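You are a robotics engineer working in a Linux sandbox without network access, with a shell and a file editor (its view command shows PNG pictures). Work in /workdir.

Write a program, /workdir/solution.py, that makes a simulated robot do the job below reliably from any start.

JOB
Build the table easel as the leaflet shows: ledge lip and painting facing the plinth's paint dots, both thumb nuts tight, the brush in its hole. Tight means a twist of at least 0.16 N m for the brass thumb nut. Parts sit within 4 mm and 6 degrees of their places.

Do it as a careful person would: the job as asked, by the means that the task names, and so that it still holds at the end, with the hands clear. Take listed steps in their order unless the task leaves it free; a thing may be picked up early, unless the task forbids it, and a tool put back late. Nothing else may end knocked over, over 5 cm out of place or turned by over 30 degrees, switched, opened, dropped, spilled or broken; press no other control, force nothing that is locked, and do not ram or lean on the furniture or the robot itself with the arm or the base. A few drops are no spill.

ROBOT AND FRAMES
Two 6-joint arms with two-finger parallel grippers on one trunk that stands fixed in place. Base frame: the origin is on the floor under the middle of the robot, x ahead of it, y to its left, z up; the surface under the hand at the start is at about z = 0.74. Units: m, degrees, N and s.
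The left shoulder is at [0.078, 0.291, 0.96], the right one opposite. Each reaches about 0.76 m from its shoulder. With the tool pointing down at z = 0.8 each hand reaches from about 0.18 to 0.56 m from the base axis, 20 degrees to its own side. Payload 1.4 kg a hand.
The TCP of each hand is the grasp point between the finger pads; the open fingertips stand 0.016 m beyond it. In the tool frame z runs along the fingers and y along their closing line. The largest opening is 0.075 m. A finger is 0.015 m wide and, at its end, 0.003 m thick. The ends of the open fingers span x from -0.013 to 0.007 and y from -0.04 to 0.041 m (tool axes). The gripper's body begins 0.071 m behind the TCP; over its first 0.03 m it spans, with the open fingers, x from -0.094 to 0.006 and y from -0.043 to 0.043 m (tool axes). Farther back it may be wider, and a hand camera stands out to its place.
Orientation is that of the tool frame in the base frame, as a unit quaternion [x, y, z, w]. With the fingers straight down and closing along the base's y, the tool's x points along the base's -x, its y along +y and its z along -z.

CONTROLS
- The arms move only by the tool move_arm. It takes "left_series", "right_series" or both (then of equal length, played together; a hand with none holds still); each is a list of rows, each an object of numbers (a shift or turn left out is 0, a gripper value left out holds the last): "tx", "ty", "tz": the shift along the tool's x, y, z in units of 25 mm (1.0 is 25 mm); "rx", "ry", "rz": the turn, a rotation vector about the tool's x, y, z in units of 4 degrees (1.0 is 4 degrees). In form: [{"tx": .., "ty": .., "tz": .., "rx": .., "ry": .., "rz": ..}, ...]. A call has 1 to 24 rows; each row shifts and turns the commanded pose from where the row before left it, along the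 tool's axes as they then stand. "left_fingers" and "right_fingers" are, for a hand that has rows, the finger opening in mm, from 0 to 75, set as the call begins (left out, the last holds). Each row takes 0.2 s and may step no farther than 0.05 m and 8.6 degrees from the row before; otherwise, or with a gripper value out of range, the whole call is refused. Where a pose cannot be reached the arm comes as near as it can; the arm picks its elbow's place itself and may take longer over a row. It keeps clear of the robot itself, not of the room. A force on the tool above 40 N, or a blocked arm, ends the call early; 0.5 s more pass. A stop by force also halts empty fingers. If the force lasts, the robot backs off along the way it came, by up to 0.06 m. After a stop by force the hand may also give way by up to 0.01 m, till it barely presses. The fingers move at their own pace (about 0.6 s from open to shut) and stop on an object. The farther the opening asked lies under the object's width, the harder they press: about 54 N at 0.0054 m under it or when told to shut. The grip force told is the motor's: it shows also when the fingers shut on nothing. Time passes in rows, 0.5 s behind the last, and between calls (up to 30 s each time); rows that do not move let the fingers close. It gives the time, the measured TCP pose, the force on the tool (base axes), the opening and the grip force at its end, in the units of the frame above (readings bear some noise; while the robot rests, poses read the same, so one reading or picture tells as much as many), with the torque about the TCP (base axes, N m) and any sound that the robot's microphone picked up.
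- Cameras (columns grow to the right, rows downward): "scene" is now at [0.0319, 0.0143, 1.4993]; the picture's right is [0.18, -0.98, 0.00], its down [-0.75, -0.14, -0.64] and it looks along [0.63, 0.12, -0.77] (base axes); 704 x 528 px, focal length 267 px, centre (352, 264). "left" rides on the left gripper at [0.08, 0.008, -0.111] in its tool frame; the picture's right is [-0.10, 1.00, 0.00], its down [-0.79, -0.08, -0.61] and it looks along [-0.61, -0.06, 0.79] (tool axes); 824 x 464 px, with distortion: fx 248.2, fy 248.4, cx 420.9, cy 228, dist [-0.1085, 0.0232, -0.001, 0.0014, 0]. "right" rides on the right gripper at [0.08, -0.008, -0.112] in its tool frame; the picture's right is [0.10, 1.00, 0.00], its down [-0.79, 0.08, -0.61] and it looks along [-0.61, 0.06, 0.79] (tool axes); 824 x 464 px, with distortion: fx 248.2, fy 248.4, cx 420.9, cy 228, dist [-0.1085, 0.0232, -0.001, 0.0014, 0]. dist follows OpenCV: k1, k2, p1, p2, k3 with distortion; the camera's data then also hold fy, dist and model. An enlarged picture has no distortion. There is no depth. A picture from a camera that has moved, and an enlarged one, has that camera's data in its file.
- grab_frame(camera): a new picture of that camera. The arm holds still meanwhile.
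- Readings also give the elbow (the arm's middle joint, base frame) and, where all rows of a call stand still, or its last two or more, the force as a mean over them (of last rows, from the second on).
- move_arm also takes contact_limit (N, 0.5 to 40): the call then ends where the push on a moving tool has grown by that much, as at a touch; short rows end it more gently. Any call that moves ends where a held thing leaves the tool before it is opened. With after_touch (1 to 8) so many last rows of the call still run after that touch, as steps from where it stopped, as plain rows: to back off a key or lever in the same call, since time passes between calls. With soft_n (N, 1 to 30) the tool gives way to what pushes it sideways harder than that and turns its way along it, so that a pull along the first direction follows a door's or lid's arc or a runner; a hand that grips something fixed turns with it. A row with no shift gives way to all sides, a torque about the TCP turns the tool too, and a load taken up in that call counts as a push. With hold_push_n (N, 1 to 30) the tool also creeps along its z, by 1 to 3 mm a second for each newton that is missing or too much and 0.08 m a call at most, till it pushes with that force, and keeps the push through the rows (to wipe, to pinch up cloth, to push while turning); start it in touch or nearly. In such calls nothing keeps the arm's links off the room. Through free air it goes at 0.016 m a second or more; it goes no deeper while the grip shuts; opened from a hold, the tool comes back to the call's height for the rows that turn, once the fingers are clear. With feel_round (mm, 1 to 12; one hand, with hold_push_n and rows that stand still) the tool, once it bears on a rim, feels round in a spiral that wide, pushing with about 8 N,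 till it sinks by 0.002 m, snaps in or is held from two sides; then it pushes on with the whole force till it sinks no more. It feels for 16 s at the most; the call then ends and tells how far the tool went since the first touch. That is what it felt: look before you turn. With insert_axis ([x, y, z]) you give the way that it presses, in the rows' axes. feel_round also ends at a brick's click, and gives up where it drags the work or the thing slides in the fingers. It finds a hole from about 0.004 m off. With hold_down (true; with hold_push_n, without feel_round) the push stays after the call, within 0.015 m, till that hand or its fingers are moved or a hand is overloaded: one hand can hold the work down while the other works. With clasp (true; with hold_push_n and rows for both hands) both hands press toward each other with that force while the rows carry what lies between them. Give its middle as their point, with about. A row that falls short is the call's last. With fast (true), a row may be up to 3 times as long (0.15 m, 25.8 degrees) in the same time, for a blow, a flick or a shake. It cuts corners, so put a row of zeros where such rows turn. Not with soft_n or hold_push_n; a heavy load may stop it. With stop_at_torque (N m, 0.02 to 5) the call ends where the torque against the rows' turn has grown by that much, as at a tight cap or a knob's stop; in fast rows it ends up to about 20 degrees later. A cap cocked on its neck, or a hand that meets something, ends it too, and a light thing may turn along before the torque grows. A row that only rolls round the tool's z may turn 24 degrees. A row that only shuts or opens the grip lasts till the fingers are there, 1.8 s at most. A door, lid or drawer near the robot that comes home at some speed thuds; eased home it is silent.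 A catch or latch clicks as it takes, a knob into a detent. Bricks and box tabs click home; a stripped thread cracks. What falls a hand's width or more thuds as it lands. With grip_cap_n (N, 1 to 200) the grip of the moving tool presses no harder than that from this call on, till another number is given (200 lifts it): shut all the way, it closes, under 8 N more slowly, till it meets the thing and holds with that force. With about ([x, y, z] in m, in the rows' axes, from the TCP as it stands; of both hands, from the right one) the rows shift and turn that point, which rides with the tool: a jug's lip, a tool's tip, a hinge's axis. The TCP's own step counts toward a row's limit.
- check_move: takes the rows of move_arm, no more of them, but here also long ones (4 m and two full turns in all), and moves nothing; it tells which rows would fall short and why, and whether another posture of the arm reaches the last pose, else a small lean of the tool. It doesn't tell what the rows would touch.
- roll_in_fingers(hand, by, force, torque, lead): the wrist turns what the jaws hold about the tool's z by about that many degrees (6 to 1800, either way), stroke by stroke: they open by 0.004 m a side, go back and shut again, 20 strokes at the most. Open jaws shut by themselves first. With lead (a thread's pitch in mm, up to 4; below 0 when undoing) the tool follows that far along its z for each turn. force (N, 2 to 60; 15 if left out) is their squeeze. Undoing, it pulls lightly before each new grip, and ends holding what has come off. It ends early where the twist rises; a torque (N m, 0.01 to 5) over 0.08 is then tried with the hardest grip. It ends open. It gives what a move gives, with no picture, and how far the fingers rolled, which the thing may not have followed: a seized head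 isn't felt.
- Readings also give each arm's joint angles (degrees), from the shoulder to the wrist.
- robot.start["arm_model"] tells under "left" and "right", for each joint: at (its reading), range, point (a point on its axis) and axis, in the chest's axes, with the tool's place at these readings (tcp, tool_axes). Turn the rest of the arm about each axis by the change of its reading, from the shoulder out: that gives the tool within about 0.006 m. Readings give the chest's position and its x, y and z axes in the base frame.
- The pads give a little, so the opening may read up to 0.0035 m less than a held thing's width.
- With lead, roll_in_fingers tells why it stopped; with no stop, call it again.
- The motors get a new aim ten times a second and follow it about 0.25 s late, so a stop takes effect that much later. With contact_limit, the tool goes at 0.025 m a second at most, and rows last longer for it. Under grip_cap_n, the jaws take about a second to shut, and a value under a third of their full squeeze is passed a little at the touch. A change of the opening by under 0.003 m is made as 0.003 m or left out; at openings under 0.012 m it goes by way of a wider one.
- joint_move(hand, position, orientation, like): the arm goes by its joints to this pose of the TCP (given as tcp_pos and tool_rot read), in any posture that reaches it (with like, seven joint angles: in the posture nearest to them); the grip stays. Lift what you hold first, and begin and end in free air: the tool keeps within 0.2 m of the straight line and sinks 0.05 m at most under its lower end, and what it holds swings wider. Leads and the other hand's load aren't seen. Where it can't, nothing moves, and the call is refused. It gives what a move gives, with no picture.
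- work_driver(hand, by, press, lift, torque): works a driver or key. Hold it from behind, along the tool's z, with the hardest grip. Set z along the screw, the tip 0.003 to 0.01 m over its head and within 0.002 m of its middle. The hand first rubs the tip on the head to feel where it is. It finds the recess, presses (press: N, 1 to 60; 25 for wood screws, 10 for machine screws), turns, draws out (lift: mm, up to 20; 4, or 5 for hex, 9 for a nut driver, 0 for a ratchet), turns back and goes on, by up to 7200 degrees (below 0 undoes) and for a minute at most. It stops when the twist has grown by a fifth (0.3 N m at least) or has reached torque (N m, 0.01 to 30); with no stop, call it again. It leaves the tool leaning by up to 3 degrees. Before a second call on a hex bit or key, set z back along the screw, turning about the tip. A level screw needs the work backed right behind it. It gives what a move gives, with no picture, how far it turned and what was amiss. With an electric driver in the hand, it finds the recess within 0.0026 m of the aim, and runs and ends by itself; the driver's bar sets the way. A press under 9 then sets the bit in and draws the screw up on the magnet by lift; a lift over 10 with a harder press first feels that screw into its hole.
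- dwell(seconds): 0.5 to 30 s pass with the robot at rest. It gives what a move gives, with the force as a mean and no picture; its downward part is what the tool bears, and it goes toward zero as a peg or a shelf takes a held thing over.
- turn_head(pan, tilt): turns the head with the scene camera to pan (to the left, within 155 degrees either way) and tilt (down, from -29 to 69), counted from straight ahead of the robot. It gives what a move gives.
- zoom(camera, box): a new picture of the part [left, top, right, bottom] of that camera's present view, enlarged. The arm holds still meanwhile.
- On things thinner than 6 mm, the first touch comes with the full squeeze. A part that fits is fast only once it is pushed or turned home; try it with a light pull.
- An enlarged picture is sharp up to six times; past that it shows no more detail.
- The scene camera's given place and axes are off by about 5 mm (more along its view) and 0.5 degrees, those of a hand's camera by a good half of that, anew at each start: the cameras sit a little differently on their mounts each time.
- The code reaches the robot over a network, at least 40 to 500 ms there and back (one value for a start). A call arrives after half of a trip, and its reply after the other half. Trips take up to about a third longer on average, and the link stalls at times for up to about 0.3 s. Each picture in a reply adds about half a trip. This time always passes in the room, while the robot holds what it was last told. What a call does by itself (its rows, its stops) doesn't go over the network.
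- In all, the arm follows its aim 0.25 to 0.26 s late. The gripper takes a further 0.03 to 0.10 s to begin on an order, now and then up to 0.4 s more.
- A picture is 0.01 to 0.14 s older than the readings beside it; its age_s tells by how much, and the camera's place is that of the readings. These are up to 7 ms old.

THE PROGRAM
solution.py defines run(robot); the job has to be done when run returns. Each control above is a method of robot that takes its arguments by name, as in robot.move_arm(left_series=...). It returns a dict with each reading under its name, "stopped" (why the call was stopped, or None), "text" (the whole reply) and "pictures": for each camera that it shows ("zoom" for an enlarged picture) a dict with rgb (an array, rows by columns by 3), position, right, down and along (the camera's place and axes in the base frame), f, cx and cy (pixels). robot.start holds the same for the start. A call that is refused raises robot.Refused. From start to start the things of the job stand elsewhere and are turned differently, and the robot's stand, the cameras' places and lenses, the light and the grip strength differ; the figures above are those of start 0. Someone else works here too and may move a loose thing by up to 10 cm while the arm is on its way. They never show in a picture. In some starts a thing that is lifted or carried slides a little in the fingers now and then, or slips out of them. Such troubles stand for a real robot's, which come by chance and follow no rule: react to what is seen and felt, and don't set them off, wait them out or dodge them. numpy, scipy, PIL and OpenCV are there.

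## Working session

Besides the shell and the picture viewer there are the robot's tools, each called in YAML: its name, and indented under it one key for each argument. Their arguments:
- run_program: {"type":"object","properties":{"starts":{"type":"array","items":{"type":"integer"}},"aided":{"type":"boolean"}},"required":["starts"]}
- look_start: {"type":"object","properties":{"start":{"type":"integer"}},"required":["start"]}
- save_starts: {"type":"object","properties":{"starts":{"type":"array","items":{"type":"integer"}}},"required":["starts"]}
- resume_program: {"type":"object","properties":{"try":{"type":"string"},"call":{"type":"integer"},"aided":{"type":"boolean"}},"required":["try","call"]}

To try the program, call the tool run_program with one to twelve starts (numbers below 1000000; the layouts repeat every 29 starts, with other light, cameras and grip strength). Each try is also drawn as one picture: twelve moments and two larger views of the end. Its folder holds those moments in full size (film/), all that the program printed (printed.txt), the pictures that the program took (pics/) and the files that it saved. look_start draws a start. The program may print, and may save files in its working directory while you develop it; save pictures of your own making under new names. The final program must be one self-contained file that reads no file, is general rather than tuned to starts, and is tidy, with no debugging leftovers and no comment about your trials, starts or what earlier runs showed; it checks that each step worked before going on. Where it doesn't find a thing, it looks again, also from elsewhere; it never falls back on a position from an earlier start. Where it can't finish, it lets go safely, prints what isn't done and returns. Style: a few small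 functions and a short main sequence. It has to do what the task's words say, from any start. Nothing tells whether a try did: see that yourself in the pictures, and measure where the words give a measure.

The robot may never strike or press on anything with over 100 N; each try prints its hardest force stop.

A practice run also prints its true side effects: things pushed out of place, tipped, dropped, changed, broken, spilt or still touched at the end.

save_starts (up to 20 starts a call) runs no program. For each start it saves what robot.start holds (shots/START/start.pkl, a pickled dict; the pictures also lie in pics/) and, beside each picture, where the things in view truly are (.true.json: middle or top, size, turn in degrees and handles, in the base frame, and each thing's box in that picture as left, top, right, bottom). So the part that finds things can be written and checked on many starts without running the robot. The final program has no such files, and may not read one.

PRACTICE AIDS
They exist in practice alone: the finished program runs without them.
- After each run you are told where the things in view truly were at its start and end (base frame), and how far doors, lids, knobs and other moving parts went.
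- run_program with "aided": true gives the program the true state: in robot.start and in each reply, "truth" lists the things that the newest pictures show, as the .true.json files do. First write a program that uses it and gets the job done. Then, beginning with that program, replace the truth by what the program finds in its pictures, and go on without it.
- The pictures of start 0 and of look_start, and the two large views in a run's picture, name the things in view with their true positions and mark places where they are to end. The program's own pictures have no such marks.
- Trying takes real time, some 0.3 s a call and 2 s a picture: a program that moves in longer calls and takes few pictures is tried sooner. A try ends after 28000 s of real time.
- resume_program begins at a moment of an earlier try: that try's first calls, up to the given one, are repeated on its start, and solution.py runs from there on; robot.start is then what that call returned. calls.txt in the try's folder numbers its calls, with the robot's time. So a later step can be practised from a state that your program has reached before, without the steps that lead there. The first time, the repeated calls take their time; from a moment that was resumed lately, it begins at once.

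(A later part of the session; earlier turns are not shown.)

```bash
cd /workdir; cp solution.py dev/solution_042.py; grep -H "TROUBLE\|REPLY" runs/042_*/log.txt | grep -v "torque grew" | cut -c1-260; cat src/z_debug.py
```

```text
runs/042_start118/log.txt:[267 461s]    REPLY move_arm None {'right hand out of reach, approached as far as the arm can': "row 11 (row 11: the arm would meet the robot's body; short by 0.007 m and 1.0 degrees)", 'the right forearm leant on something, up to 4 N
runs/042_start118/log.txt:[271 464s]    REPLY move_arm None {'the right forearm leant on something, up to 5 N': ''} [('left', [38.8, 24.7, 0.0, 76.0, 80.3, 94.2, -50.4], [2.1, -2.8, 0.0])]
runs/042_start118/log.txt:[286 486s]    REPLY move_arm None {'the right forearm leant on something, up to 4 N': ''} [('left', [38.9, 24.8, 0.0, 92.9, 62.2, 94.8, -50.4], [-0.8, 0.3, 0.7])]
runs/042_start118/log.txt:[288 491s]    REPLY move_arm None {'the right forearm leant on something, up to 4 N': ''} [('left', [38.9, 26.3, 0.0, 96.4, 57.3, 94.8, -50.4], [-0.2, -0.8, -0.3])]
runs/042_start118/log.txt:[294 503s]    REPLY move_arm None {'the right forearm leant on something, up to 5 N': ''} [('left', [38.9, 31.4, 0.0, 102.0, 46.6, 94.8, -50.4], [-0.2, 0.2, 0.7])]
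runs/042_start118/log.txt:[586 1051s] TROUBLE the nut was out of reach ['fasten', 'fit', 'pick', 'make_room', 'fetch']
runs/042_start122/log.txt:[560 956s] TROUBLE out of reach of the right arm ['pick', 'pick', 'line', 'joints']
runs/042_start124/log.txt:[299 537s]    REPLY move_arm stopped in row 5 (left hand): the held thing left the tool; the commanded pose is now the  {} [('left', [0.5, 55.1, 0.0, 48.9, 66.9, 59.7, -82.5], [2.1, 0.0, -1.1])]
runs/042_start124/log.txt:[299 537s] TROUBLE the left arm stopped in row 5 (left hand): the held thing left the tool; the commanded pose is now the measured one ['line', 'follow', '_t', 'trace', 'send', 'call']
runs/042_start124/log.txt:[309 555s]    REPLY move_arm None {'right hand out of reach, approached as far as the arm can': "row 20 (row 20: the arm would meet the robot's body; short by 0.021 m and 6.0 degrees)"} [('right', [95.3, 11.2, 0.0, 101.8, 72.2, 147.5,
runs/042_start124/log.txt:[309 555s] TROUBLE the right arm is out of reach, approached as far as the arm can ['travel', 'follow', '_t', 'trace', 'send', 'call']
runs/042_start42/log.txt:[571 1272s] TROUBLE the nut was out of reach ['fasten', 'fit', 'pick', 'make_room', 'fetch']
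runs/042_start47/log.txt:[375 608s]    REPLY move_arm stopped in row 7 (left hand): the held thing left the tool; the commanded pose is now the  {} [('left', [-11.3, 19.5, 0.0, 124.1, 36.5, 114.0, 70.9], [-0.8, -0.8, -1.2])]
runs/042_start47/log.txt:[375 608s] TROUBLE the left arm stopped in row 7 (left hand): the held thing left the tool; the commanded pose is now the measured one ['line', 'follow', '_t', 'trace', 'send', 'call']
runs/042_start48/log.txt:[425 645s] TROUBLE out of reach of the right arm ['fasten', 'fit', 'pick', 'line', 'joints']
runs/042_start49/log.txt:[248 409s]    REPLY move_arm stopped in row 7 (left hand): the held thing left the tool; the commanded pose is now the  {} [('left', [-39.5, 13.3, 0.0, 133.0, 38.0, 89.7, 51.4], [-1.4, -2.4, -1.7])]
runs/042_start49/log.txt:[248 409s] TROUBLE the left arm stopped in row 7 (left hand): the held thing left the tool; the commanded pose is now the measured one ['line', 'follow', '_t', 'trace', 'send', 'call']
runs/042_start50/log.txt:[603 1122s] TROUBLE the nut was out of reach ['fasten', 'fit', 'pick', 'make_room', 'fetch']
runs/042_start55/log.txt:[188 321s] TROUBLE the upright binds ['run', 'attempt', 'fit', 'insert', 'lower']
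runs/042_start55/log.txt:[493 824s] TROUBLE the spacer does not go in ['run', 'attempt', 'fit', 'insert', 'enter']
runs/042_start55/log.txt:[892 1558s] TROUBLE the nut was out of reach ['fasten', 'fit', 'pick', 'make_room', 'fetch']
runs/042_start84/log.txt:[623 1060s] TROUBLE the nut was out of reach ['fasten', 'fit', 'pick', 'make_room', 'fetch']

# ======== DEBUG ========
import pickle, time, os, sys, traceback
np.set_printoptions(precision=1, suppress=True, linewidth=200, formatter={'float_kind': lambda v: '%.1f' % v})
LOG = open('log.txt', 'w', buffering=1); ST = dict(calls=0, t=0, pics=0, truth=None, n=0)
def log(*a): print('[%d %.0fs]' % (ST['calls'], ST['t']), *a, file=LOG)
class Spy:
    def __init__(s, r): s.r = r; s.start = r.start; s.Refused = r.Refused
    def __getattr__(s, n):
        def f(**k):
            out = getattr(s.r, n)(**k); ST['calls'] += 1; ST['t'] = out.get('time_s', ST['t'])
            if ST['t'] > ST.get('limit', 2400): raise TimeoutError
            if out.get('pictures'): ST['pic'] = list(out['pictures'].values())[0]; ST['truth'] = out.get('truth')
            odd = {a: b for a, b in out.items() if not a.startswith(('left_', 'right_', 'chest', 'head', 'left joints', 'right joints')) and a not in ('text', 'time_s', 'pictures', 'truth', 'stopped') and n == 'move_arm'}
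            if odd or out.get('stopped'): log('   REPLY', n, str(out.get('stopped'))[:90], {a: b for a, b in odd.items() if not a.startswith('stopped')}, [(h, out[h + '_joint angles'], out[h + '_ft_force']) for h in ('left', 'right') if h + '_series' in k and 'torque grew' not in str(out.get('stopped'))])
            return out
        return f
_vi = View.__init__
def _v(self, picture, camera):
    _vi(self, picture, camera); self.im = picture['rgb'].copy(); ST['pics'] += 1; self.no = ST['pics']; self.pic = picture
View.__init__ = _v
_sg = sighting
def sighting(view, thing, T, cov, bodies):
    out = _sg(view, thing, T, cov, bodies); ST.setdefault('sg', []).append((out, view, T, bodies)); return out
def _draw(view, thing, T, bodies, col):
    e = thing.shape.edges[showing(thing.shape.edges, T)]; e = e[sight_test(view, view.camera, thing.shape, bodies)(T, e[:, 0])]
    for x, y in view.pixels(apply(T, e[:, 0])): cv2.circle(view.im, (int(x * 16), int(y * 16)), 12, col, -1, cv2.LINE_AA, 4)
    cv2.imwrite('v%03d.jpg' % view.no, view.im[..., ::-1])
def _data(view, thing, out, bodies):
    here = inv(view.camera.pose())
    with open('fits.pkl', 'ab') as f: pickle.dump((view.no, thing.kind, view.camera.kind, out, {k: v for k, v in view.pic.items() if k != 'rgb'}, view.camera.parent.q if view.camera.parent else None, thing.parent is not None and thing.parent is view.camera.parent, view.camera.pose(), thing.pose()), f)
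_ob = Bench.observe
def _o(self, thing, view, *a, **k):
    ST['sg'] = []; before = thing.pose(); ok = _ob(self, thing, view, *a, **k)
    out, _, T, bodies = max(ST['sg'], key=lambda s: s[0][0]); d = untwist(inv(T) @ out[1])
    d = np.r_[before[:3, :3] @ d[:3], before[:3, :3] @ d[3:]]
    log('  obs', thing.kind, view.camera.kind, 'v%d' % view.no, 'OK' if ok else 'FAIL', '%.2f' % out[0], d, '->', thing.pose()[:3, 3])
    if not ok: _draw(view, thing, T, bodies, (0, 255, 255))
    _draw(view, thing, out[1], bodies, (255, 0, 255) if ok else (255, 0, 0)); _data(view, thing, out, bodies); return ok
Bench.observe = _o
_se = search
def search(thing, views, centre, reach, bodies, *a, **k):
    ST['sg'] = []; sc = _se(thing, views, centre, reach, bodies, *a, **k)
    log('  search', thing.kind, views[0].camera.kind, 'v%d' % views[0].no, '%.2f' % sc, untwist(thing.pose()) if thing.known else None)
    if thing.known:
        for v in views: _draw(v, thing, inv(v.camera.pose()) @ thing.pose(), bodies, (255, 0, 255))
    return sc
_st = Arm.settle
def _s(self, T, *a, **k):
    c = ST['calls']; r = _st(self, T, *a, **k); log('  settle', ST['calls'] - c, (self.pose() - T)[:3, 3], untwist(inv(T) @ self.pose())[3:], 'droop', self.droop); return r
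Arm.settle = _s
_tr = Arm.trace
def _t(self, path, force=(0, 0, 0), *a, **k):
    q0 = self.q
    try: return _tr(self, path, force, *a, **k)
    finally:
        with open('moves.pkl', 'ab') as f: pickle.dump(dict(call=ST['calls'], t=ST['t'], arm=self.name, q0=q0, path=np.float32(path[-4:]), aim=joint_angles(self.side, self.aim), q=self.q, droop=self.droop, force=np.abs(force).max(), held=self.held and self.held.kind, by=[f.name for f in traceback.extract_stack()[-4:-1]], ft=self.reply[self.name + '_ft_force'], stop=self.reply.get('stopped'), x=belief.x[self.slots]), f)
Arm.trace = _t
_pr = Builder.press
def _p(self, arm, seat, *a, **k):
    r = _pr(self, arm, seat, *a, **k); t = arm.held
    log('  press', np.array(a[:3]), k, '->', self.off(t, seat), untwist(inv(self.goal(seat)) @ t.pose())[3:], arm.reply[arm.name + '_ft_force']); return r
Builder.press = _p
_ru = Builder.rub
def _r(self, arm, seat, *a, **k):
    _ru(self, arm, seat, *a, **k); t = arm.held
    log('  rub', np.array(a), '->', self.off(t, seat), untwist(inv(self.goal(seat)) @ t.pose())[3:], arm.reply[arm.name + '_ft_force'])
Builder.rub = _r
_in = Builder.inspect
def _i(self, t, seat):
    r = _in(self, t, seat); log('  inspect', t.kind, (r > 0).sum(), self.off(t, seat), untwist(inv(self.goal(seat)) @ t.pose())[3:]); return r
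Builder.inspect = _i
def _wrap(cls, name, before=None, after=None):
    f = getattr(cls, name)
    def g(self, *a, **k):
        if before: before(self, *a, **k)
        r = f(self, *a, **k)
        if after: after(self, r, *a, **k)
        return r
    setattr(cls, name, g)
_wrap(Builder, 'choose', after=lambda s, r, t, seat=None, T=None: T is None and log('  choose', t.kind, t.pose()[:3, 3], None if seat is None else seat[1, 3], '%.1f' % r[0], r[1].name, 'tilt %d skew %d' % (180 - lean(GRASPS[t.kind].held[r[2]]), GRASPS[t.kind].skew[r[2]])))
_wrap(Builder, 'pick', after=lambda s, r, t, *a, **k: log('PICKED', t.kind, r.name, 'w %.1f' % r.width(), untwist(inv(t.own()))[:3]))
_wrap(Builder, 'set_down', lambda s, a, *b, **k: ST.update(sd=a.held), lambda s, r, *a, **k: log('SETDOWN', ST['sd'].kind, untwist(ST['sd'].pose())))
_wrap(Builder, 'confirm', after=lambda s, r, a, t: log('SEATED', t.kind, t.own()[:3, 3], untwist(inv(t.seat) @ t.own())))
_wrap(Builder, 'watch', after=lambda s, r, a, *b, **k: log('  watch', a.name, r, a.camera.pose()[:3, 3]))
_wrap(Builder, 'plan_strokes', after=lambda s, r, c: log('STROKES', r[0].name, r[1], r[2][[0, -1]]))
_wrap(Builder, 'stroke', lambda s, a, g, h, rd: ST.update(n=len(rd), e=(a.pose() - g(h[0])[0])[:3, 3]), lambda s, r, a, g, h, rd: log('  stroke', r, ST['e'], (a.pose() - g(h[0])[0])[:3, 3], ' '.join('%.2f' % v for v in rd[ST['n']:])))
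_wrap(Builder, 'calibrate', after=lambda s, r, a: log('CAL', a.name, belief.x[a.slots][:18], s.plinth.pose()[:3, 3]))
_wrap(Builder, 'draw_plinth', after=lambda s, r: log('PLINTH', untwist(s.plinth.pose())))
_at = Builder.attempt
def _a(self, step, *a, **k):
    ST['step'] = ST.get('step', -1) + 1
    if ST['step'] < ST.get('skip', 0): return
    if ST['step'] > ST.get('last', 99): return
    if ST['step']: save(self, 's%d' % ST['step'])
    log('STEP', ST['step'], step.__name__, [x for x in a if not isinstance(x, Arm)], 'cpu %d' % time.process_time())
    return _at(self, step, *a, **k)
Builder.attempt = _a
def _ti(self, *a):
    Exception.__init__(self, *a); log('TROUBLE', *a, [f.name for f in traceback.extract_stack()[-7:-1] if f.name not in ('g', '_a')]); ST.setdefault('troubles', []).append(str(a[0])[:50])
Trouble.__init__ = _ti
def main(robot, state=None, last=99):
    global Builder
    robot = Spy(robot); ST['last'] = last
    if state:
        b = restore(Builder, robot, state); ST['skip'] = int(state.split('/s')[-1].split('.')[0]); Builder = lambda robot: b
    try: _run(robot)
    except TimeoutError: print('TIMEOUT at step', ST['step'])
    except Exception: log(traceback.format_exc()); print('EXC')
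    log('END cpu %d' % time.process_time()); print(len(ST.get('troubles', [])), 'troubles')
_run = run
def save(bench, name):
    th = lambda t: None if t is None else t.name if isinstance(t, Arm) else bench.things.index(t)
    S = dict(x=belief.x, P=belief.P, things=[(t.kind, t.slots, t.base, th(t.parent), {k: v for k, v in vars(t).items() if k not in ('kind', 'slots', 'base', 'parent', 'shape')}) for t in bench.things], head=(bench.head.slots, bench.head.base), lenses={k: vars(v) for k, v in bench.lenses.items()},
             arms=[{**{k: v for k, v in vars(a).items() if k not in ('robot', 'camera', 'held')}, 'cam': (a.camera.slots, a.camera.base), 'held': th(a.held)} for a in bench.arms], calls=ST['calls'],
             extra={k: v for k, v in vars(bench).items() if isinstance(v, (np.ndarray, float, int))}, fast=[th(t) for t in bench.fast])
    pickle.dump(S, open(name + '.state', 'wb')); log('SAVED', name) if name[0] != 's' else 0
def restore(cls, robot, path):
    S = pickle.load(open(path, 'rb')); b = cls.__new__(cls); b.robot = robot; belief.x, belief.P = S['x'], S['P']; ST['calls'] = S['calls']; vars(b).update(S['extra'])
    def mk(kind, slots, base, parent=None):
        t = Thing.__new__(Thing); t.kind, t.shape, t.slots, t.base, t.parent = kind, SHAPES.get(kind), slots, base, parent; t.seat = None; return t
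    b.things = [mk(*t[:3]) for t in S['things']]; b.head = mk('scene', *S['head']); b.arms = []; b.lenses = {}
    for k, v in S['lenses'].items(): b.lenses[k] = Lens.__new__(Lens); vars(b.lenses[k]).update(v)
    for d in S['arms']:
        a = Arm.__new__(Arm); vars(a).update(d); a.robot = robot; a.camera = mk(a.name, *d['cam'], a); a.held = None if d['held'] is None else b.things[d['held']]; b.arms.append(a)
    for t, d in zip(b.things, S['things']): t.parent = None if d[3] is None else b.arms[d[3] == 'right'] if isinstance(d[3], str) else b.things[d[3]]; vars(t).update(d[4])
    b.plinth, b.parts = b.things[0], b.things[2:2 + len(PARTS)]
    b.room = next(t for t in b.things if t.kind == 'room'); belief.table_front = b.room.pose()[0, 3] - 235; b.fast = [b.things[i] for i in S['fast']]
    return b
```

```bash
cd /workdir; cat src/a_geometry.py src/b_shapes.py src/c_vision.py
```

```text
"""Builds the table easel.

Lengths are in mm and angles in degrees; a pose is a 4 x 4 matrix. The parts are found by fitting
their outlines to the pictures, and the same fits calibrate the soft arms against the plinth.
"""
import contextlib
import functools
import itertools

import cv2
import numpy as np
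from numpy.linalg import inv, norm
from scipy.spatial import ConvexHull
from scipy.spatial.transform import Rotation

cv2.setNumThreads(1)
rng = np.random.default_rng(0)
UP = np.eye(4)


class Trouble(Exception):
    """A step did not work."""


class NoWay(Trouble):
    """A place cannot be reached without a collision."""


# ---------------------------------------------------------------- poses

def shift(x=0.0, y=0.0, z=0.0):
    x, y, z = np.broadcast_arrays(x, y, z)
    T = np.zeros(x.shape + (4, 4)) + np.eye(4)
    T[..., 0, 3], T[..., 1, 3], T[..., 2, 3] = x, y, z
    return T


def turn(axis, angle):
    i, j = {'x': (1, 2), 'y': (2, 0), 'z': (0, 1)}[axis]
    a = np.radians(angle)
    T = np.zeros(np.shape(a) + (4, 4)) + np.eye(4)
    T[..., i, i] = T[..., j, j] = np.cos(a)
    T[..., j, i], T[..., i, j] = np.sin(a), -np.sin(a)
    return T


def pose(place, rotation):
    T = shift(*np.moveaxis(np.asarray(place, float), -1, 0))
    T[..., :3, :3] = rotation.as_matrix()
    return T


def twist(v):
    """The pose of a shift v[:3] and a rotation vector v[3:]."""
    v = np.array(v, float)
    return pose(v[..., :3], Rotation.from_rotvec(v[..., 3:], degrees=True))


def untwist(T):
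    return np.concatenate([T[..., :3, 3], Rotation.from_matrix(T[..., :3, :3]).as_rotvec(degrees=True)], -1)


def apply(T, points):
    return points @ np.swapaxes(T[..., :3, :3], -1, -2) + T[..., None, :3, 3]


def between(A, B, steps):
    """Poses on the straight way from A (left out) to B."""
    return A @ twist(np.linspace(0, 1, steps + 1)[1:, None] * untwist(inv(A) @ B))


def products(*lists):
    """Every product of one pose from each list."""
    out = np.eye(4)[None]
    for poses in lists:
        out = (out[:, None] @ np.reshape(poses, (1, -1, 4, 4))).reshape(-1, 4, 4)
    return out


def pointing(heading, tilt):
    """Tool orientations: fingers down, then swung by tilt toward the heading."""
    return products(turn('z', heading), turn('y', 180 - np.asarray(tilt, float)))


def yaw(T):
    return np.degrees(np.arctan2(T[1, 0] - T[0, 1], T[0, 0] + T[1, 1]))


def lean(T):
    return np.degrees(np.arccos(np.clip(T[..., 2, 2], -1, 1)))


# ---------------------------------------------------------------- shapes

def some(items, count):
    return items[np.linspace(0, len(items) - 1, min(count, len(items))).astype(int)]


def square(x, y, half_x, half_y=None):
    return np.array([[-1, -1], [1, -1], [1, 1], [-1, 1]]) * [half_x, half_y or half_x] + [x, y]


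def circle(x, y, radius, corners=24):
    a = np.arange(corners) * 2 * np.pi / corners
    return np.c_[np.cos(a), np.sin(a)] * radius + [x, y]


def level(outline, *heights):
    return np.vstack([np.c_[outline, np.full(len(outline), z)] for z in heights])


def box(x, y, z):
    return np.array(list(itertools.product(x, y, z)), float)


class Shape:
    """Convex solids with points along their edges, and spots whose colour is known."""

    def __init__(self, spacing=3.0):
        self.spacing, self.solids, self.corners = spacing, [], np.zeros((0, 3))
        self.edges = np.zeros((0, 5, 3))  # point, direction, the normals of both faces, number of the feature
        self.features, self.plain = 0, []  # plain: patches of points where no hole is to be seen
        self.spots, self.spot_colours = np.zeros((0, 2, 3)), np.zeros(0, int)  # point and normal

    def _edge(self, a, b, normals):
        count = max(1, round(norm(b - a) / self.spacing))
        rows = [[a + (b - a) * (i + 0.5) / count, (b - a) / norm(b - a), *normals, [self.features] * 3]
                for i in range(count)]
        self.edges = np.concatenate([self.edges, rows])

    def paint(self, points, normal, colour):
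        if colour:
            self.spots = np.concatenate([self.spots, [[p, normal] for p in points]])
            self.spot_colours = np.r_[self.spot_colours, [COLOURS.index(colour)] * len(points)]
        return self

    def solid(self, corners, colour=None):
        hull, self.features = ConvexHull(corners), self.features + 1
        normals = hull.equations[:, :3]
        self.solids.append(np.unique(hull.equations.round(5), axis=0))
        for i, (triangle, neighbours) in enumerate(zip(hull.simplices, hull.neighbors)):
            for k, j in enumerate(neighbours):
                if j > i and normals[i] @ normals[j] < 0.9999:
                    self._edge(*corners[np.delete(triangle, k)], normals[[i, j]])
            a, b, c = corners[triangle]
            count = int(norm(np.cross(b - a, c - a)) / (16 * self.spacing ** 2) + rng.random())
            if count:
                self.paint(rng.dirichlet([2, 2, 2], count) @ [a, b, c], normals[i], colour)
        self.planes = np.vstack(self.solids)
        self.firsts = np.cumsum([0] + [len(s) for s in self.solids[:-1]])
        thinned = np.unique((self.edges[:, 0] / max(5, self.spacing)).round(), axis=0, return_index=True)[1]
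        self.corners = np.vstack([self.corners, corners])
        self.points = np.vstack([some(self.corners, 80), self.edges[thinned, 0]])
        self.low, self.high = self.corners.min(0), self.corners.max(0)
        return self

    def mark(self, outline, z, colour='dark', facing=1):
        """A hole, groove or dot in a level face."""
        ring, normal = level(outline, z), np.array([0, 0, facing])
        self.features += 1
        for a, b in zip(ring, np.roll(ring, -1, 0)):
            self._edge(a, b, [normal, normal])
        keep = ~np.all((self.spots[:, 0] > ring.min(0) - 1) & (self.spots[:, 0] < ring.max(0) + 1), 1)
        self.spots, self.spot_colours = self.spots[keep], self.spot_colours[keep]
        inner = ring[::max(1, len(ring) // 4)]
        self.paint(ring.mean(0) + 0.35 * (inner - ring.mean(0)), normal, colour)
        return self

    def distance(self, points):
        """About how far points lie outside the shape (below 0: inside)."""
        heights = points @ self.planes[:, :3].T + self.planes[:, 3]
        return np.maximum.reduceat(heights, self.firsts, -1).min(-1)

    def hides(self, eye, points, grow):
        """Whether the shape, grown a little, stands between the eye and each point."""
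        here = points @ self.planes[:, :3].T + self.planes[:, 3] - grow
        there = self.planes[:, :3] @ eye + self.planes[:, 3] - grow
        crossing = here / (here - there + 1e-9)
        enters = np.maximum.reduceat(np.where(here > 0, np.where(there > 0, 2, crossing), 0), self.firsts, 1)
        leaves = np.minimum.reduceat(np.where((there > 0) & (here <= 0), crossing, 1), self.firsts, 1)
        return ((enters < leaves) & (leaves < 1)).any(1)


COLOURS = ['dark', 'wood', 'walnut', 'brass', 'polished', 'green', 'red', 'board']
TABLE = 740.0
POST_X, POST_Y, BRUSH_HOLE = 25.0, 85.0, (-45.0, -85.0)


def plinth_shape():
    shape = Shape(4).solid(box((-70, 70), (-110, 110), (-25.5, 0)), 'wood').mark(circle(*BRUSH_HOLE, 6.65, 16), 0)
    for y in (-POST_Y, POST_Y):
        shape.mark(square(POST_X, y, 8.3), 0)
    for i, colour in enumerate(['red', 'green', None, None, None, None]):
        shape.mark(circle(-43.5 - 2.3 * (i % 2), 76.7 - 21.7 * i, 7.9, 12), 0, colour)
    return shape


def bar_shape(x, half_height, hole, colour):
    shape = Shape().solid(box(x, (-108, 108), (0.4 - half_height, half_height)), colour)
    for y in (-POST_Y, POST_Y):
        shape.mark(hole + [0, y], half_height).mark(hole + [0, y], -half_height, facing=-1)
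    return shape


def board_shape(x, y, *fittings):
    """A board whose middle lies at x, y from the canvas or brush that stands on it."""
    shape = Shape(6).solid(box((x - 160, x + 160), (y - 130, y + 130), (0.5, 8)), 'board')
    for corners in fittings:
        shape.solid(corners + [x, y, 0], 'wood')
    return shape


def lathe(shape, colour, *profile, corners=16):
    """Adds a round solid, given as pairs of height and radius."""
    return shape.solid(np.vstack([level(circle(0, 0, r, corners), z) for z, r in profile]), colour)


def spacer_shape():
    shape = Shape(2).solid(level(square(0, 0, 14.85), -11.5, 12), 'walnut')
    shape.plain = apply(turn('z', [0, 90, 180, 270]), box([15], np.linspace(-10, 10, 6), np.linspace(-7.5, 7.5, 5)))
    return shape.mark(square(0, 0, 8.6), 12).mark(square(0, 0, 8.6), -12, facing=-1)


def nut_shape():
    shape = lathe(Shape(2), 'brass', (-2.5, 13.2), (-1.5, 13.8), (6.4, 13.8), (7.5, 13.2), corners=24)
    lathe(shape, 'brass', (-7.5, 7.8), (-2.5, 7.8))
    shape.spot_colours[abs(shape.spots[:, 1, 2]) > 0.9] = COLOURS.index('polished')
    return shape.mark(circle(0, 0, 3.25, 16), 7.5).mark(circle(0, 0, 3.25, 16), -7.5, facing=-1)


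@functools.cache
def hand_shape(opening):
    """Fingers, body, motor and camera, in the tool frame."""
    shape = Shape(7)
    for side in (-1, 1):
        sections = [((-2, 6), 3, 16), ((-16, 7), 7, 0), ((-88, 7), 30, -58)]
        rings = [box(x, side * (opening / 2 + np.array([0, thick])), [z]) for x, thick, z in sections]
        shape.solid(np.vstack(rings[:2])).solid(np.vstack(rings[1:]))
    wide = max(45, opening / 2 + 35)
    shape.solid(box((-94, 7), (-wide, wide), (-101, -58))).solid(level(circle(-44, 0, 35, 8), -200, -101))
    return shape.solid(box((-10, 90), (-14, 14), (-140, -126))).solid(box((79, 105), (-21, 21), (-140, -112)))


LINKS = [Shape(20).solid(box((-42, 42), (-48, 48), (-30, 300))),
         Shape(14).solid(np.vstack([box((-95, 40), (-42, 42), [-30]), box((-95, -25), (-38, 38), [275])])),
         Shape(14).solid(box((-36, 36), (-42, 42), (0, 105)))]
SHAPES = {
    'plinth': plinth_shape(),
    'upright': lathe(Shape().solid(np.vstack([level(square(0, 0, 6.4), -103, 77), level(square(0, 0, 8), -100, 74)]),
                                   'wood'), None, (77, 3), (103, 3), corners=12),
    'spacer': spacer_shape(),
    'ledge': bar_shape((-37.4, 16), 8, square(0, 0, 8.6), 'wood').mark(square(0, 0, 6.75, 66), 8, None)
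    .solid(box((-37.4, -32.6), (-108, 108), (8, 12))),
    'canvas': Shape().solid(box((-6, 6), (-65, 65), (-50, 50))).paint(box([-6], (-18, 0, 18), (-8, 4)), [-1, 0, 0], 'red'),
    'clamp bar': bar_shape((-16, 16), 8, square(0, 0, 8.6), 'walnut').mark(square(0, 0, 6.75, 66), -8, None, -1),
    'rail': bar_shape((-12, 12), 5, circle(0, 0, 3.65, 12), 'wood'),
    'nut': nut_shape(),
    'brush': lathe(lathe(lathe(Shape(3), 'green', (-67.5, 5.8), (-5, 5.8), (28.5, 4.7)), None, (28.5, 4.7), (46.8, 4.5)),
                   None, (46.8, 4.4), (54.5, 5.1), (67.5, 2)),
    'bar board': board_shape(-131, 0, box((-130, 87), (-60, -50), (8, 16)), box((-130, 87), (50, 60), (8, 16)),
                             box((116, 145), (-75, 75), (8, 22))),
    'upright board': board_shape(-120, 60, box((-100, 0), (-50, -40), (8, 16)), box((-100, 0), (50, 60), (8, 16)),
                                 box((100, 140), (-80, -40), (8, 30)), box((118, 122), (18, 22), (8, 18)),
                                 box((118, 122), (88, 92), (8, 18))),
    'room': Shape(500).solid(box((-400, 1200), (-1500, 1500), (-200, 0)))
    .solid(box((-900, 1200), (-900, -680), (0, 1000))),
    'deck': Shape(20).solid(box((-100, 157), (-460, 460), (800, 895))).solid(level(circle(65, 300, 70, 8), 895, 1010))
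    .solid(level(circle(65, -300, 70, 8), 895, 1010)),
    'leaflet': Shape(10).solid(np.vstack([box((-96, 96), (-210, 210), [2]), box([36], (-210, 210), [265])])),
}


# ---------------------------------------------------------------- pictures

def ramp(value, low, high):
    return np.clip((value - low) / (high - low), 0, 1)


def colour_maps(rgb):
    """How well each pixel agrees with each of the COLOURS."""
    r, g, b = np.moveaxis(np.log(cv2.GaussianBlur(rgb.astype(np.float32), (0, 0), 0.7) + 6), -1, 0)
    bright = np.exp(np.maximum(r, g))
    warm, yellow = r - g, g - b
    glare = 0.6 * ramp(np.exp(r), 245, 255)
    brass = ramp(yellow, 0.4, 0.7) * ramp(warm, -0.15, -0.05) * ramp(warm, 0.5, 0.38) * ramp(bright, 30, 55)
    return [ramp(bright, 105, 55),
            np.maximum(glare, ramp(r - b, 0.02, 0.12) * ramp(warm, -0.08, -0.02) * ramp(warm, 0.4, 0.3)
                       * ramp(yellow, 0.8, 0.55) * ramp(bright, 55, 85)),
            ramp(warm, 0.14, 0.22) * ramp(warm, 0.8, 0.6) * ramp(yellow - warm, 0.15, 0.02) * ramp(bright, 20, 35),
            brass, np.maximum(glare, brass),
            ramp(warm, -0.3, -0.5) * ramp(yellow, 0.2, 0.4),
            ramp(warm, 0.5, 0.8) * ramp(yellow, 0.5, 0.3) * ramp(bright, 45, 70),
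            ramp(yellow, 0.05, -0.02) * ramp(abs(warm), 0.18, 0.1) * ramp(bright, 45, 70) * ramp(bright, 250, 230)]


class Lens:
    """Where points in a camera's frame fall in its picture."""

    def __init__(self, picture):
        self.focal = np.array([picture['f'], picture.get('fy', picture['f'])])
        self.centre, self.size = np.array([picture['cx'], picture['cy']]), np.array(picture['rgb'].shape[1::-1])
        self.distortion = picture.get('dist')

    def pixels(self, points):
        depth = np.maximum(points[..., 2], 1)
        x, y = points[..., 0] / depth, points[..., 1] / depth
        if self.distortion is not None:
            k1, k2, p1, p2 = self.distortion[:4]
            r = x * x + y * y
            gain = 1 + k1 * r + k2 * r * r
            x, y = x * gain + 2 * p1 * x * y + p2 * (r + 2 * x * x), y * gain + p1 * (r + 2 * y * y) + 2 * p2 * x * y
        return np.stack([x, y], -1) * self.focal + self.centre

    def holds(self, pixels, border=3):
        return ((pixels > border) & (pixels < self.size - 1 - border)).all(-1)

    def box(self, points):
        """A part of the picture that holds the points and shows them no finer than the shapes are modelled."""
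        pixels, scale = np.clip(self.pixels(points), 0, self.size), self.focal[0] / np.median(abs(points[:, 2]))
        low, high = pixels.min(0) - 8 - 10 * scale, pixels.max(0) + 8 + 10 * scale
        half = self.size / 2 * np.clip(max(*(high - low) / self.size, scale / 2.4), 1 / 6, 1)
        middle = np.clip((low + high) / 2, half, self.size - half)
        return np.r_[middle - half, middle + half].round().astype(int).tolist()


class View(Lens):
    """A picture, prepared for matching shapes against it. Poses here are in the camera's frame."""

    def __init__(self, picture, camera):
        super().__init__(picture)
        self.camera, rgb = camera, np.ascontiguousarray(picture['rgb'])
        self.lab = cv2.GaussianBlur(cv2.cvtColor(rgb, cv2.COLOR_RGB2LAB).astype(np.float32), (0, 0), 0.7)
        gx, gy = (cv2.Sobel(self.lab, -1, i, 1 - i, scale=1 / 8) for i in (1, 0))
        xx, yy, xy = (np.einsum('ijk,ijk->ij', a, b) for a, b in ((gx, gx), (gy, gy), (gx, gy)))
        strength = xx + yy + 6 ** 2
        self.burnt = cv2.erode(np.uint8(rgb.min(-1) > 235), np.ones((3, 3), np.uint8))
        self.maps = [np.dstack([(yy - xx) / strength, -2 * xy / strength, *colour_maps(rgb)])]
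        for _ in range(5):
            self.maps.append(cv2.pyrDown(self.maps[-1]) * np.float32([1.5] * 2 + [1] * len(COLOURS)))

    def sample(self, pixels, channel, blur=0):
        maps = self.maps[blur]
        x, y = (np.clip(pixels[..., i] / 2 ** blur + 0.5, 0, maps.shape[1 - i] - 1).astype(int) for i in (0, 1))
        return maps[y, x, channel] * self.holds(pixels, 0)

    def overexposed(self, points):
        x, y = np.clip(self.pixels(points) + 0.5, 0, self.size - 1).astype(int).T
        return self.burnt[y, x] > 0

    def unevenness(self, points):
        x, y = np.clip(self.pixels(points) + 0.5, 0, self.size - 1).astype(int).T
        return np.log(self.lab[y, x, 0] + 25).std()

    def outline(self, edges, T):
        """Where the edge points fall, and which way the edges run there."""
        pixels = self.pixels(apply(T, edges[:, 0]))
        along = self.pixels(apply(T, edges[:, 0] + 0.1 * edges[:, 1])) - pixels
        return pixels, along / (norm(along, axis=-1, keepdims=True) + 1e-9)

    def colour_score(self, spots, colours, T, blur=0):
        seen, score = facing(spots[:, 0], spots[:, 1], T), 0
        found = self.sample(self.pixels(apply(T, spots[:, 0])), colours + 2, blur) * seen
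        for colour in set(colours):
            own = colours == colour
            score = score + found[..., own].sum(-1) / (seen[..., own].sum(-1) + 0.1) / len(set(colours))
        return score

    def edge_score(self, edges, T, blur):
        (pixels, along), seen = self.outline(edges, T), showing(edges, T)
        x, y = along[..., 0], along[..., 1]
        agreement = self.sample(pixels, 0, blur) * (x * x - y * y) + self.sample(pixels, 1, blur) * 2 * x * y
        return (agreement * seen).sum(-1) / (seen.sum(-1) + 1)

    def misses(self, edges, T, window):
        """How far each edge point lies off the nearest edge in the picture; how a twist or a swelling changes that."""
        pixels, along = self.outline(edges, T)
        across, steps = along[:, ::-1] * [1, -1], np.arange(-window - 1, window + 1.1, 0.5)
        swollen = edges[:, 0] + 0.01 * (edges[:, 2] + edges[:, 3]) * ((edges[:, 2] * edges[:, 3]).sum(1) < 0.9999)[:, None]
        nudged = self.pixels(np.vstack([apply(T @ twist(np.eye(6) * 0.01), edges[:, 0]), [apply(T, swollen)]]))
        slopes = ((nudged - pixels) * across).sum(-1).T / 0.01
        profile = 0
        for side in (-1, 0, 1):
            grid = np.float32((pixels + side * along)[:, None] + steps[:, None] * across[:, None])
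            profile = profile + cv2.remap(self.lab, grid, None, cv2.INTER_CUBIC, borderMode=cv2.BORDER_REPLICATE) / 3
        contrast = norm(profile[:, 2:] - profile[:, :-2], axis=-1)
        before, here, after, steps = contrast[:, :-2], contrast[:, 1:-1], contrast[:, 2:], steps[2:-2]
        merit = here ** 0.5 * (here >= before) * (here > after) * (here > 2.5) / (1 + (steps / window) ** 2)
        best = np.arange(len(edges)), merit.argmax(1)
        peak = steps[best[1]] + 0.25 * (before - after)[best] / ((before - 2 * here + after)[best] - 1e-6)
        return np.where(merit[best] > 0, peak, 99), slopes


def facing(points, normals, T):
    eye = inv(T)[..., :3, 3]
    return eye @ normals.T > (points * normals).sum(-1)


def showing(edges, T):
    """Edges that show: creases on a face toward the camera, and the outline of round bodies."""
    one, other = (facing(edges[:, 0], edges[:, i], T) for i in (2, 3))
    bend = (edges[:, 2] * edges[:, 3]).sum(-1)
    return (one ^ other) | one & other & ((bend < 0.8) | (bend > 0.9999))


def fit(view, shape, T, spread, in_sight):
    """Fits the shape near T. Gives its pose, that pose's covariance and a score from 0 to 1."""
    def visible(T):
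        edges = shape.edges[showing(shape.edges, T)]
        return some(edges[in_sight(T, edges[:, 0])], 400)

    edges, middle, cloud = visible(T), np.zeros(6), spread
    if len(edges) < 15:
        return T, spread, 0
    slopes = view.misses(edges, T, 1)[1][:, :6]
    spots = some(np.flatnonzero(in_sight(T, shape.spots[:, 0])), 60)
    edges = some(shape.edges[in_sight(T, shape.edges[:, 0], False)], 600)
    edges = some(edges[showing(edges, T @ twist(rng.multivariate_normal(middle, spread, 8))).any(0)], 130)
    for _ in range(14):
        width = np.sqrt(np.mean((slopes @ cloud * slopes).sum(1)))
        if width < 0.8:
            break
        blur, tries = int(np.clip(np.log2(width) - 0.3, 0, 5)), rng.multivariate_normal(middle, cloud, 200)
        poses = T @ twist(tries)
        scores = view.edge_score(edges, poses, blur) - 0.004 * (tries @ inv(spread) * tries).sum(1)
        scores += 0.5 * view.colour_score(shape.spots[spots], shape.spot_colours[spots], poses, max(blur - 1, 0))
        best = tries[np.argsort(-scores)[:16]]
        middle, cloud = best[:8].mean(0), 0.35 * cloud + 0.65 * np.cov(best.T)
    swelling = np.diag([0] * 6 + [np.hypot(0.1, 0.3 * T[2, 3] / view.focal[0]) ** -2])
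    start, T, prior = T, T @ twist(middle), np.pad(inv(spread) / 4, (0, 1)) + swelling
    for window in (4, 3, 2, 1.5):
        edges = visible(T) if window > 2 else edges
        if len(edges) < 15:
            return T, spread, 0
        (misses, slopes), step, back = view.misses(edges, T, window), np.zeros(7), np.r_[untwist(inv(T) @ start), 0]
        for _ in range(4):
            weights = min(2, 100 / len(edges)) / (1 + ((misses - slopes @ step) / (window / 3)) ** 2) ** 2
            information = slopes.T * weights @ slopes
            step = np.linalg.solve(information + prior, slopes.T @ (weights * misses) + prior @ back)
        T = T @ twist(step[:6])
    hits, features = abs(misses - slopes @ step) < 0.8, edges[:, 4, 0].astype(int)
    due = np.where(hits | ~view.overexposed(apply(T, edges[:, 0])), 1, 0.1)
    expected = inv(np.linalg.cholesky(slopes.T * due @ slopes + 20 * prior))
    weakest = np.linalg.eigvalsh(expected @ (slopes.T * hits @ slopes + 20 * prior) @ expected.T)[0]
    share = np.average(hits, weights=due * np.bincount(features)[features] ** -0.5)
    return T, inv(information + swelling + 1e-5 * np.eye(7))[:6, :6], (2 * share + weakest) / 3
```

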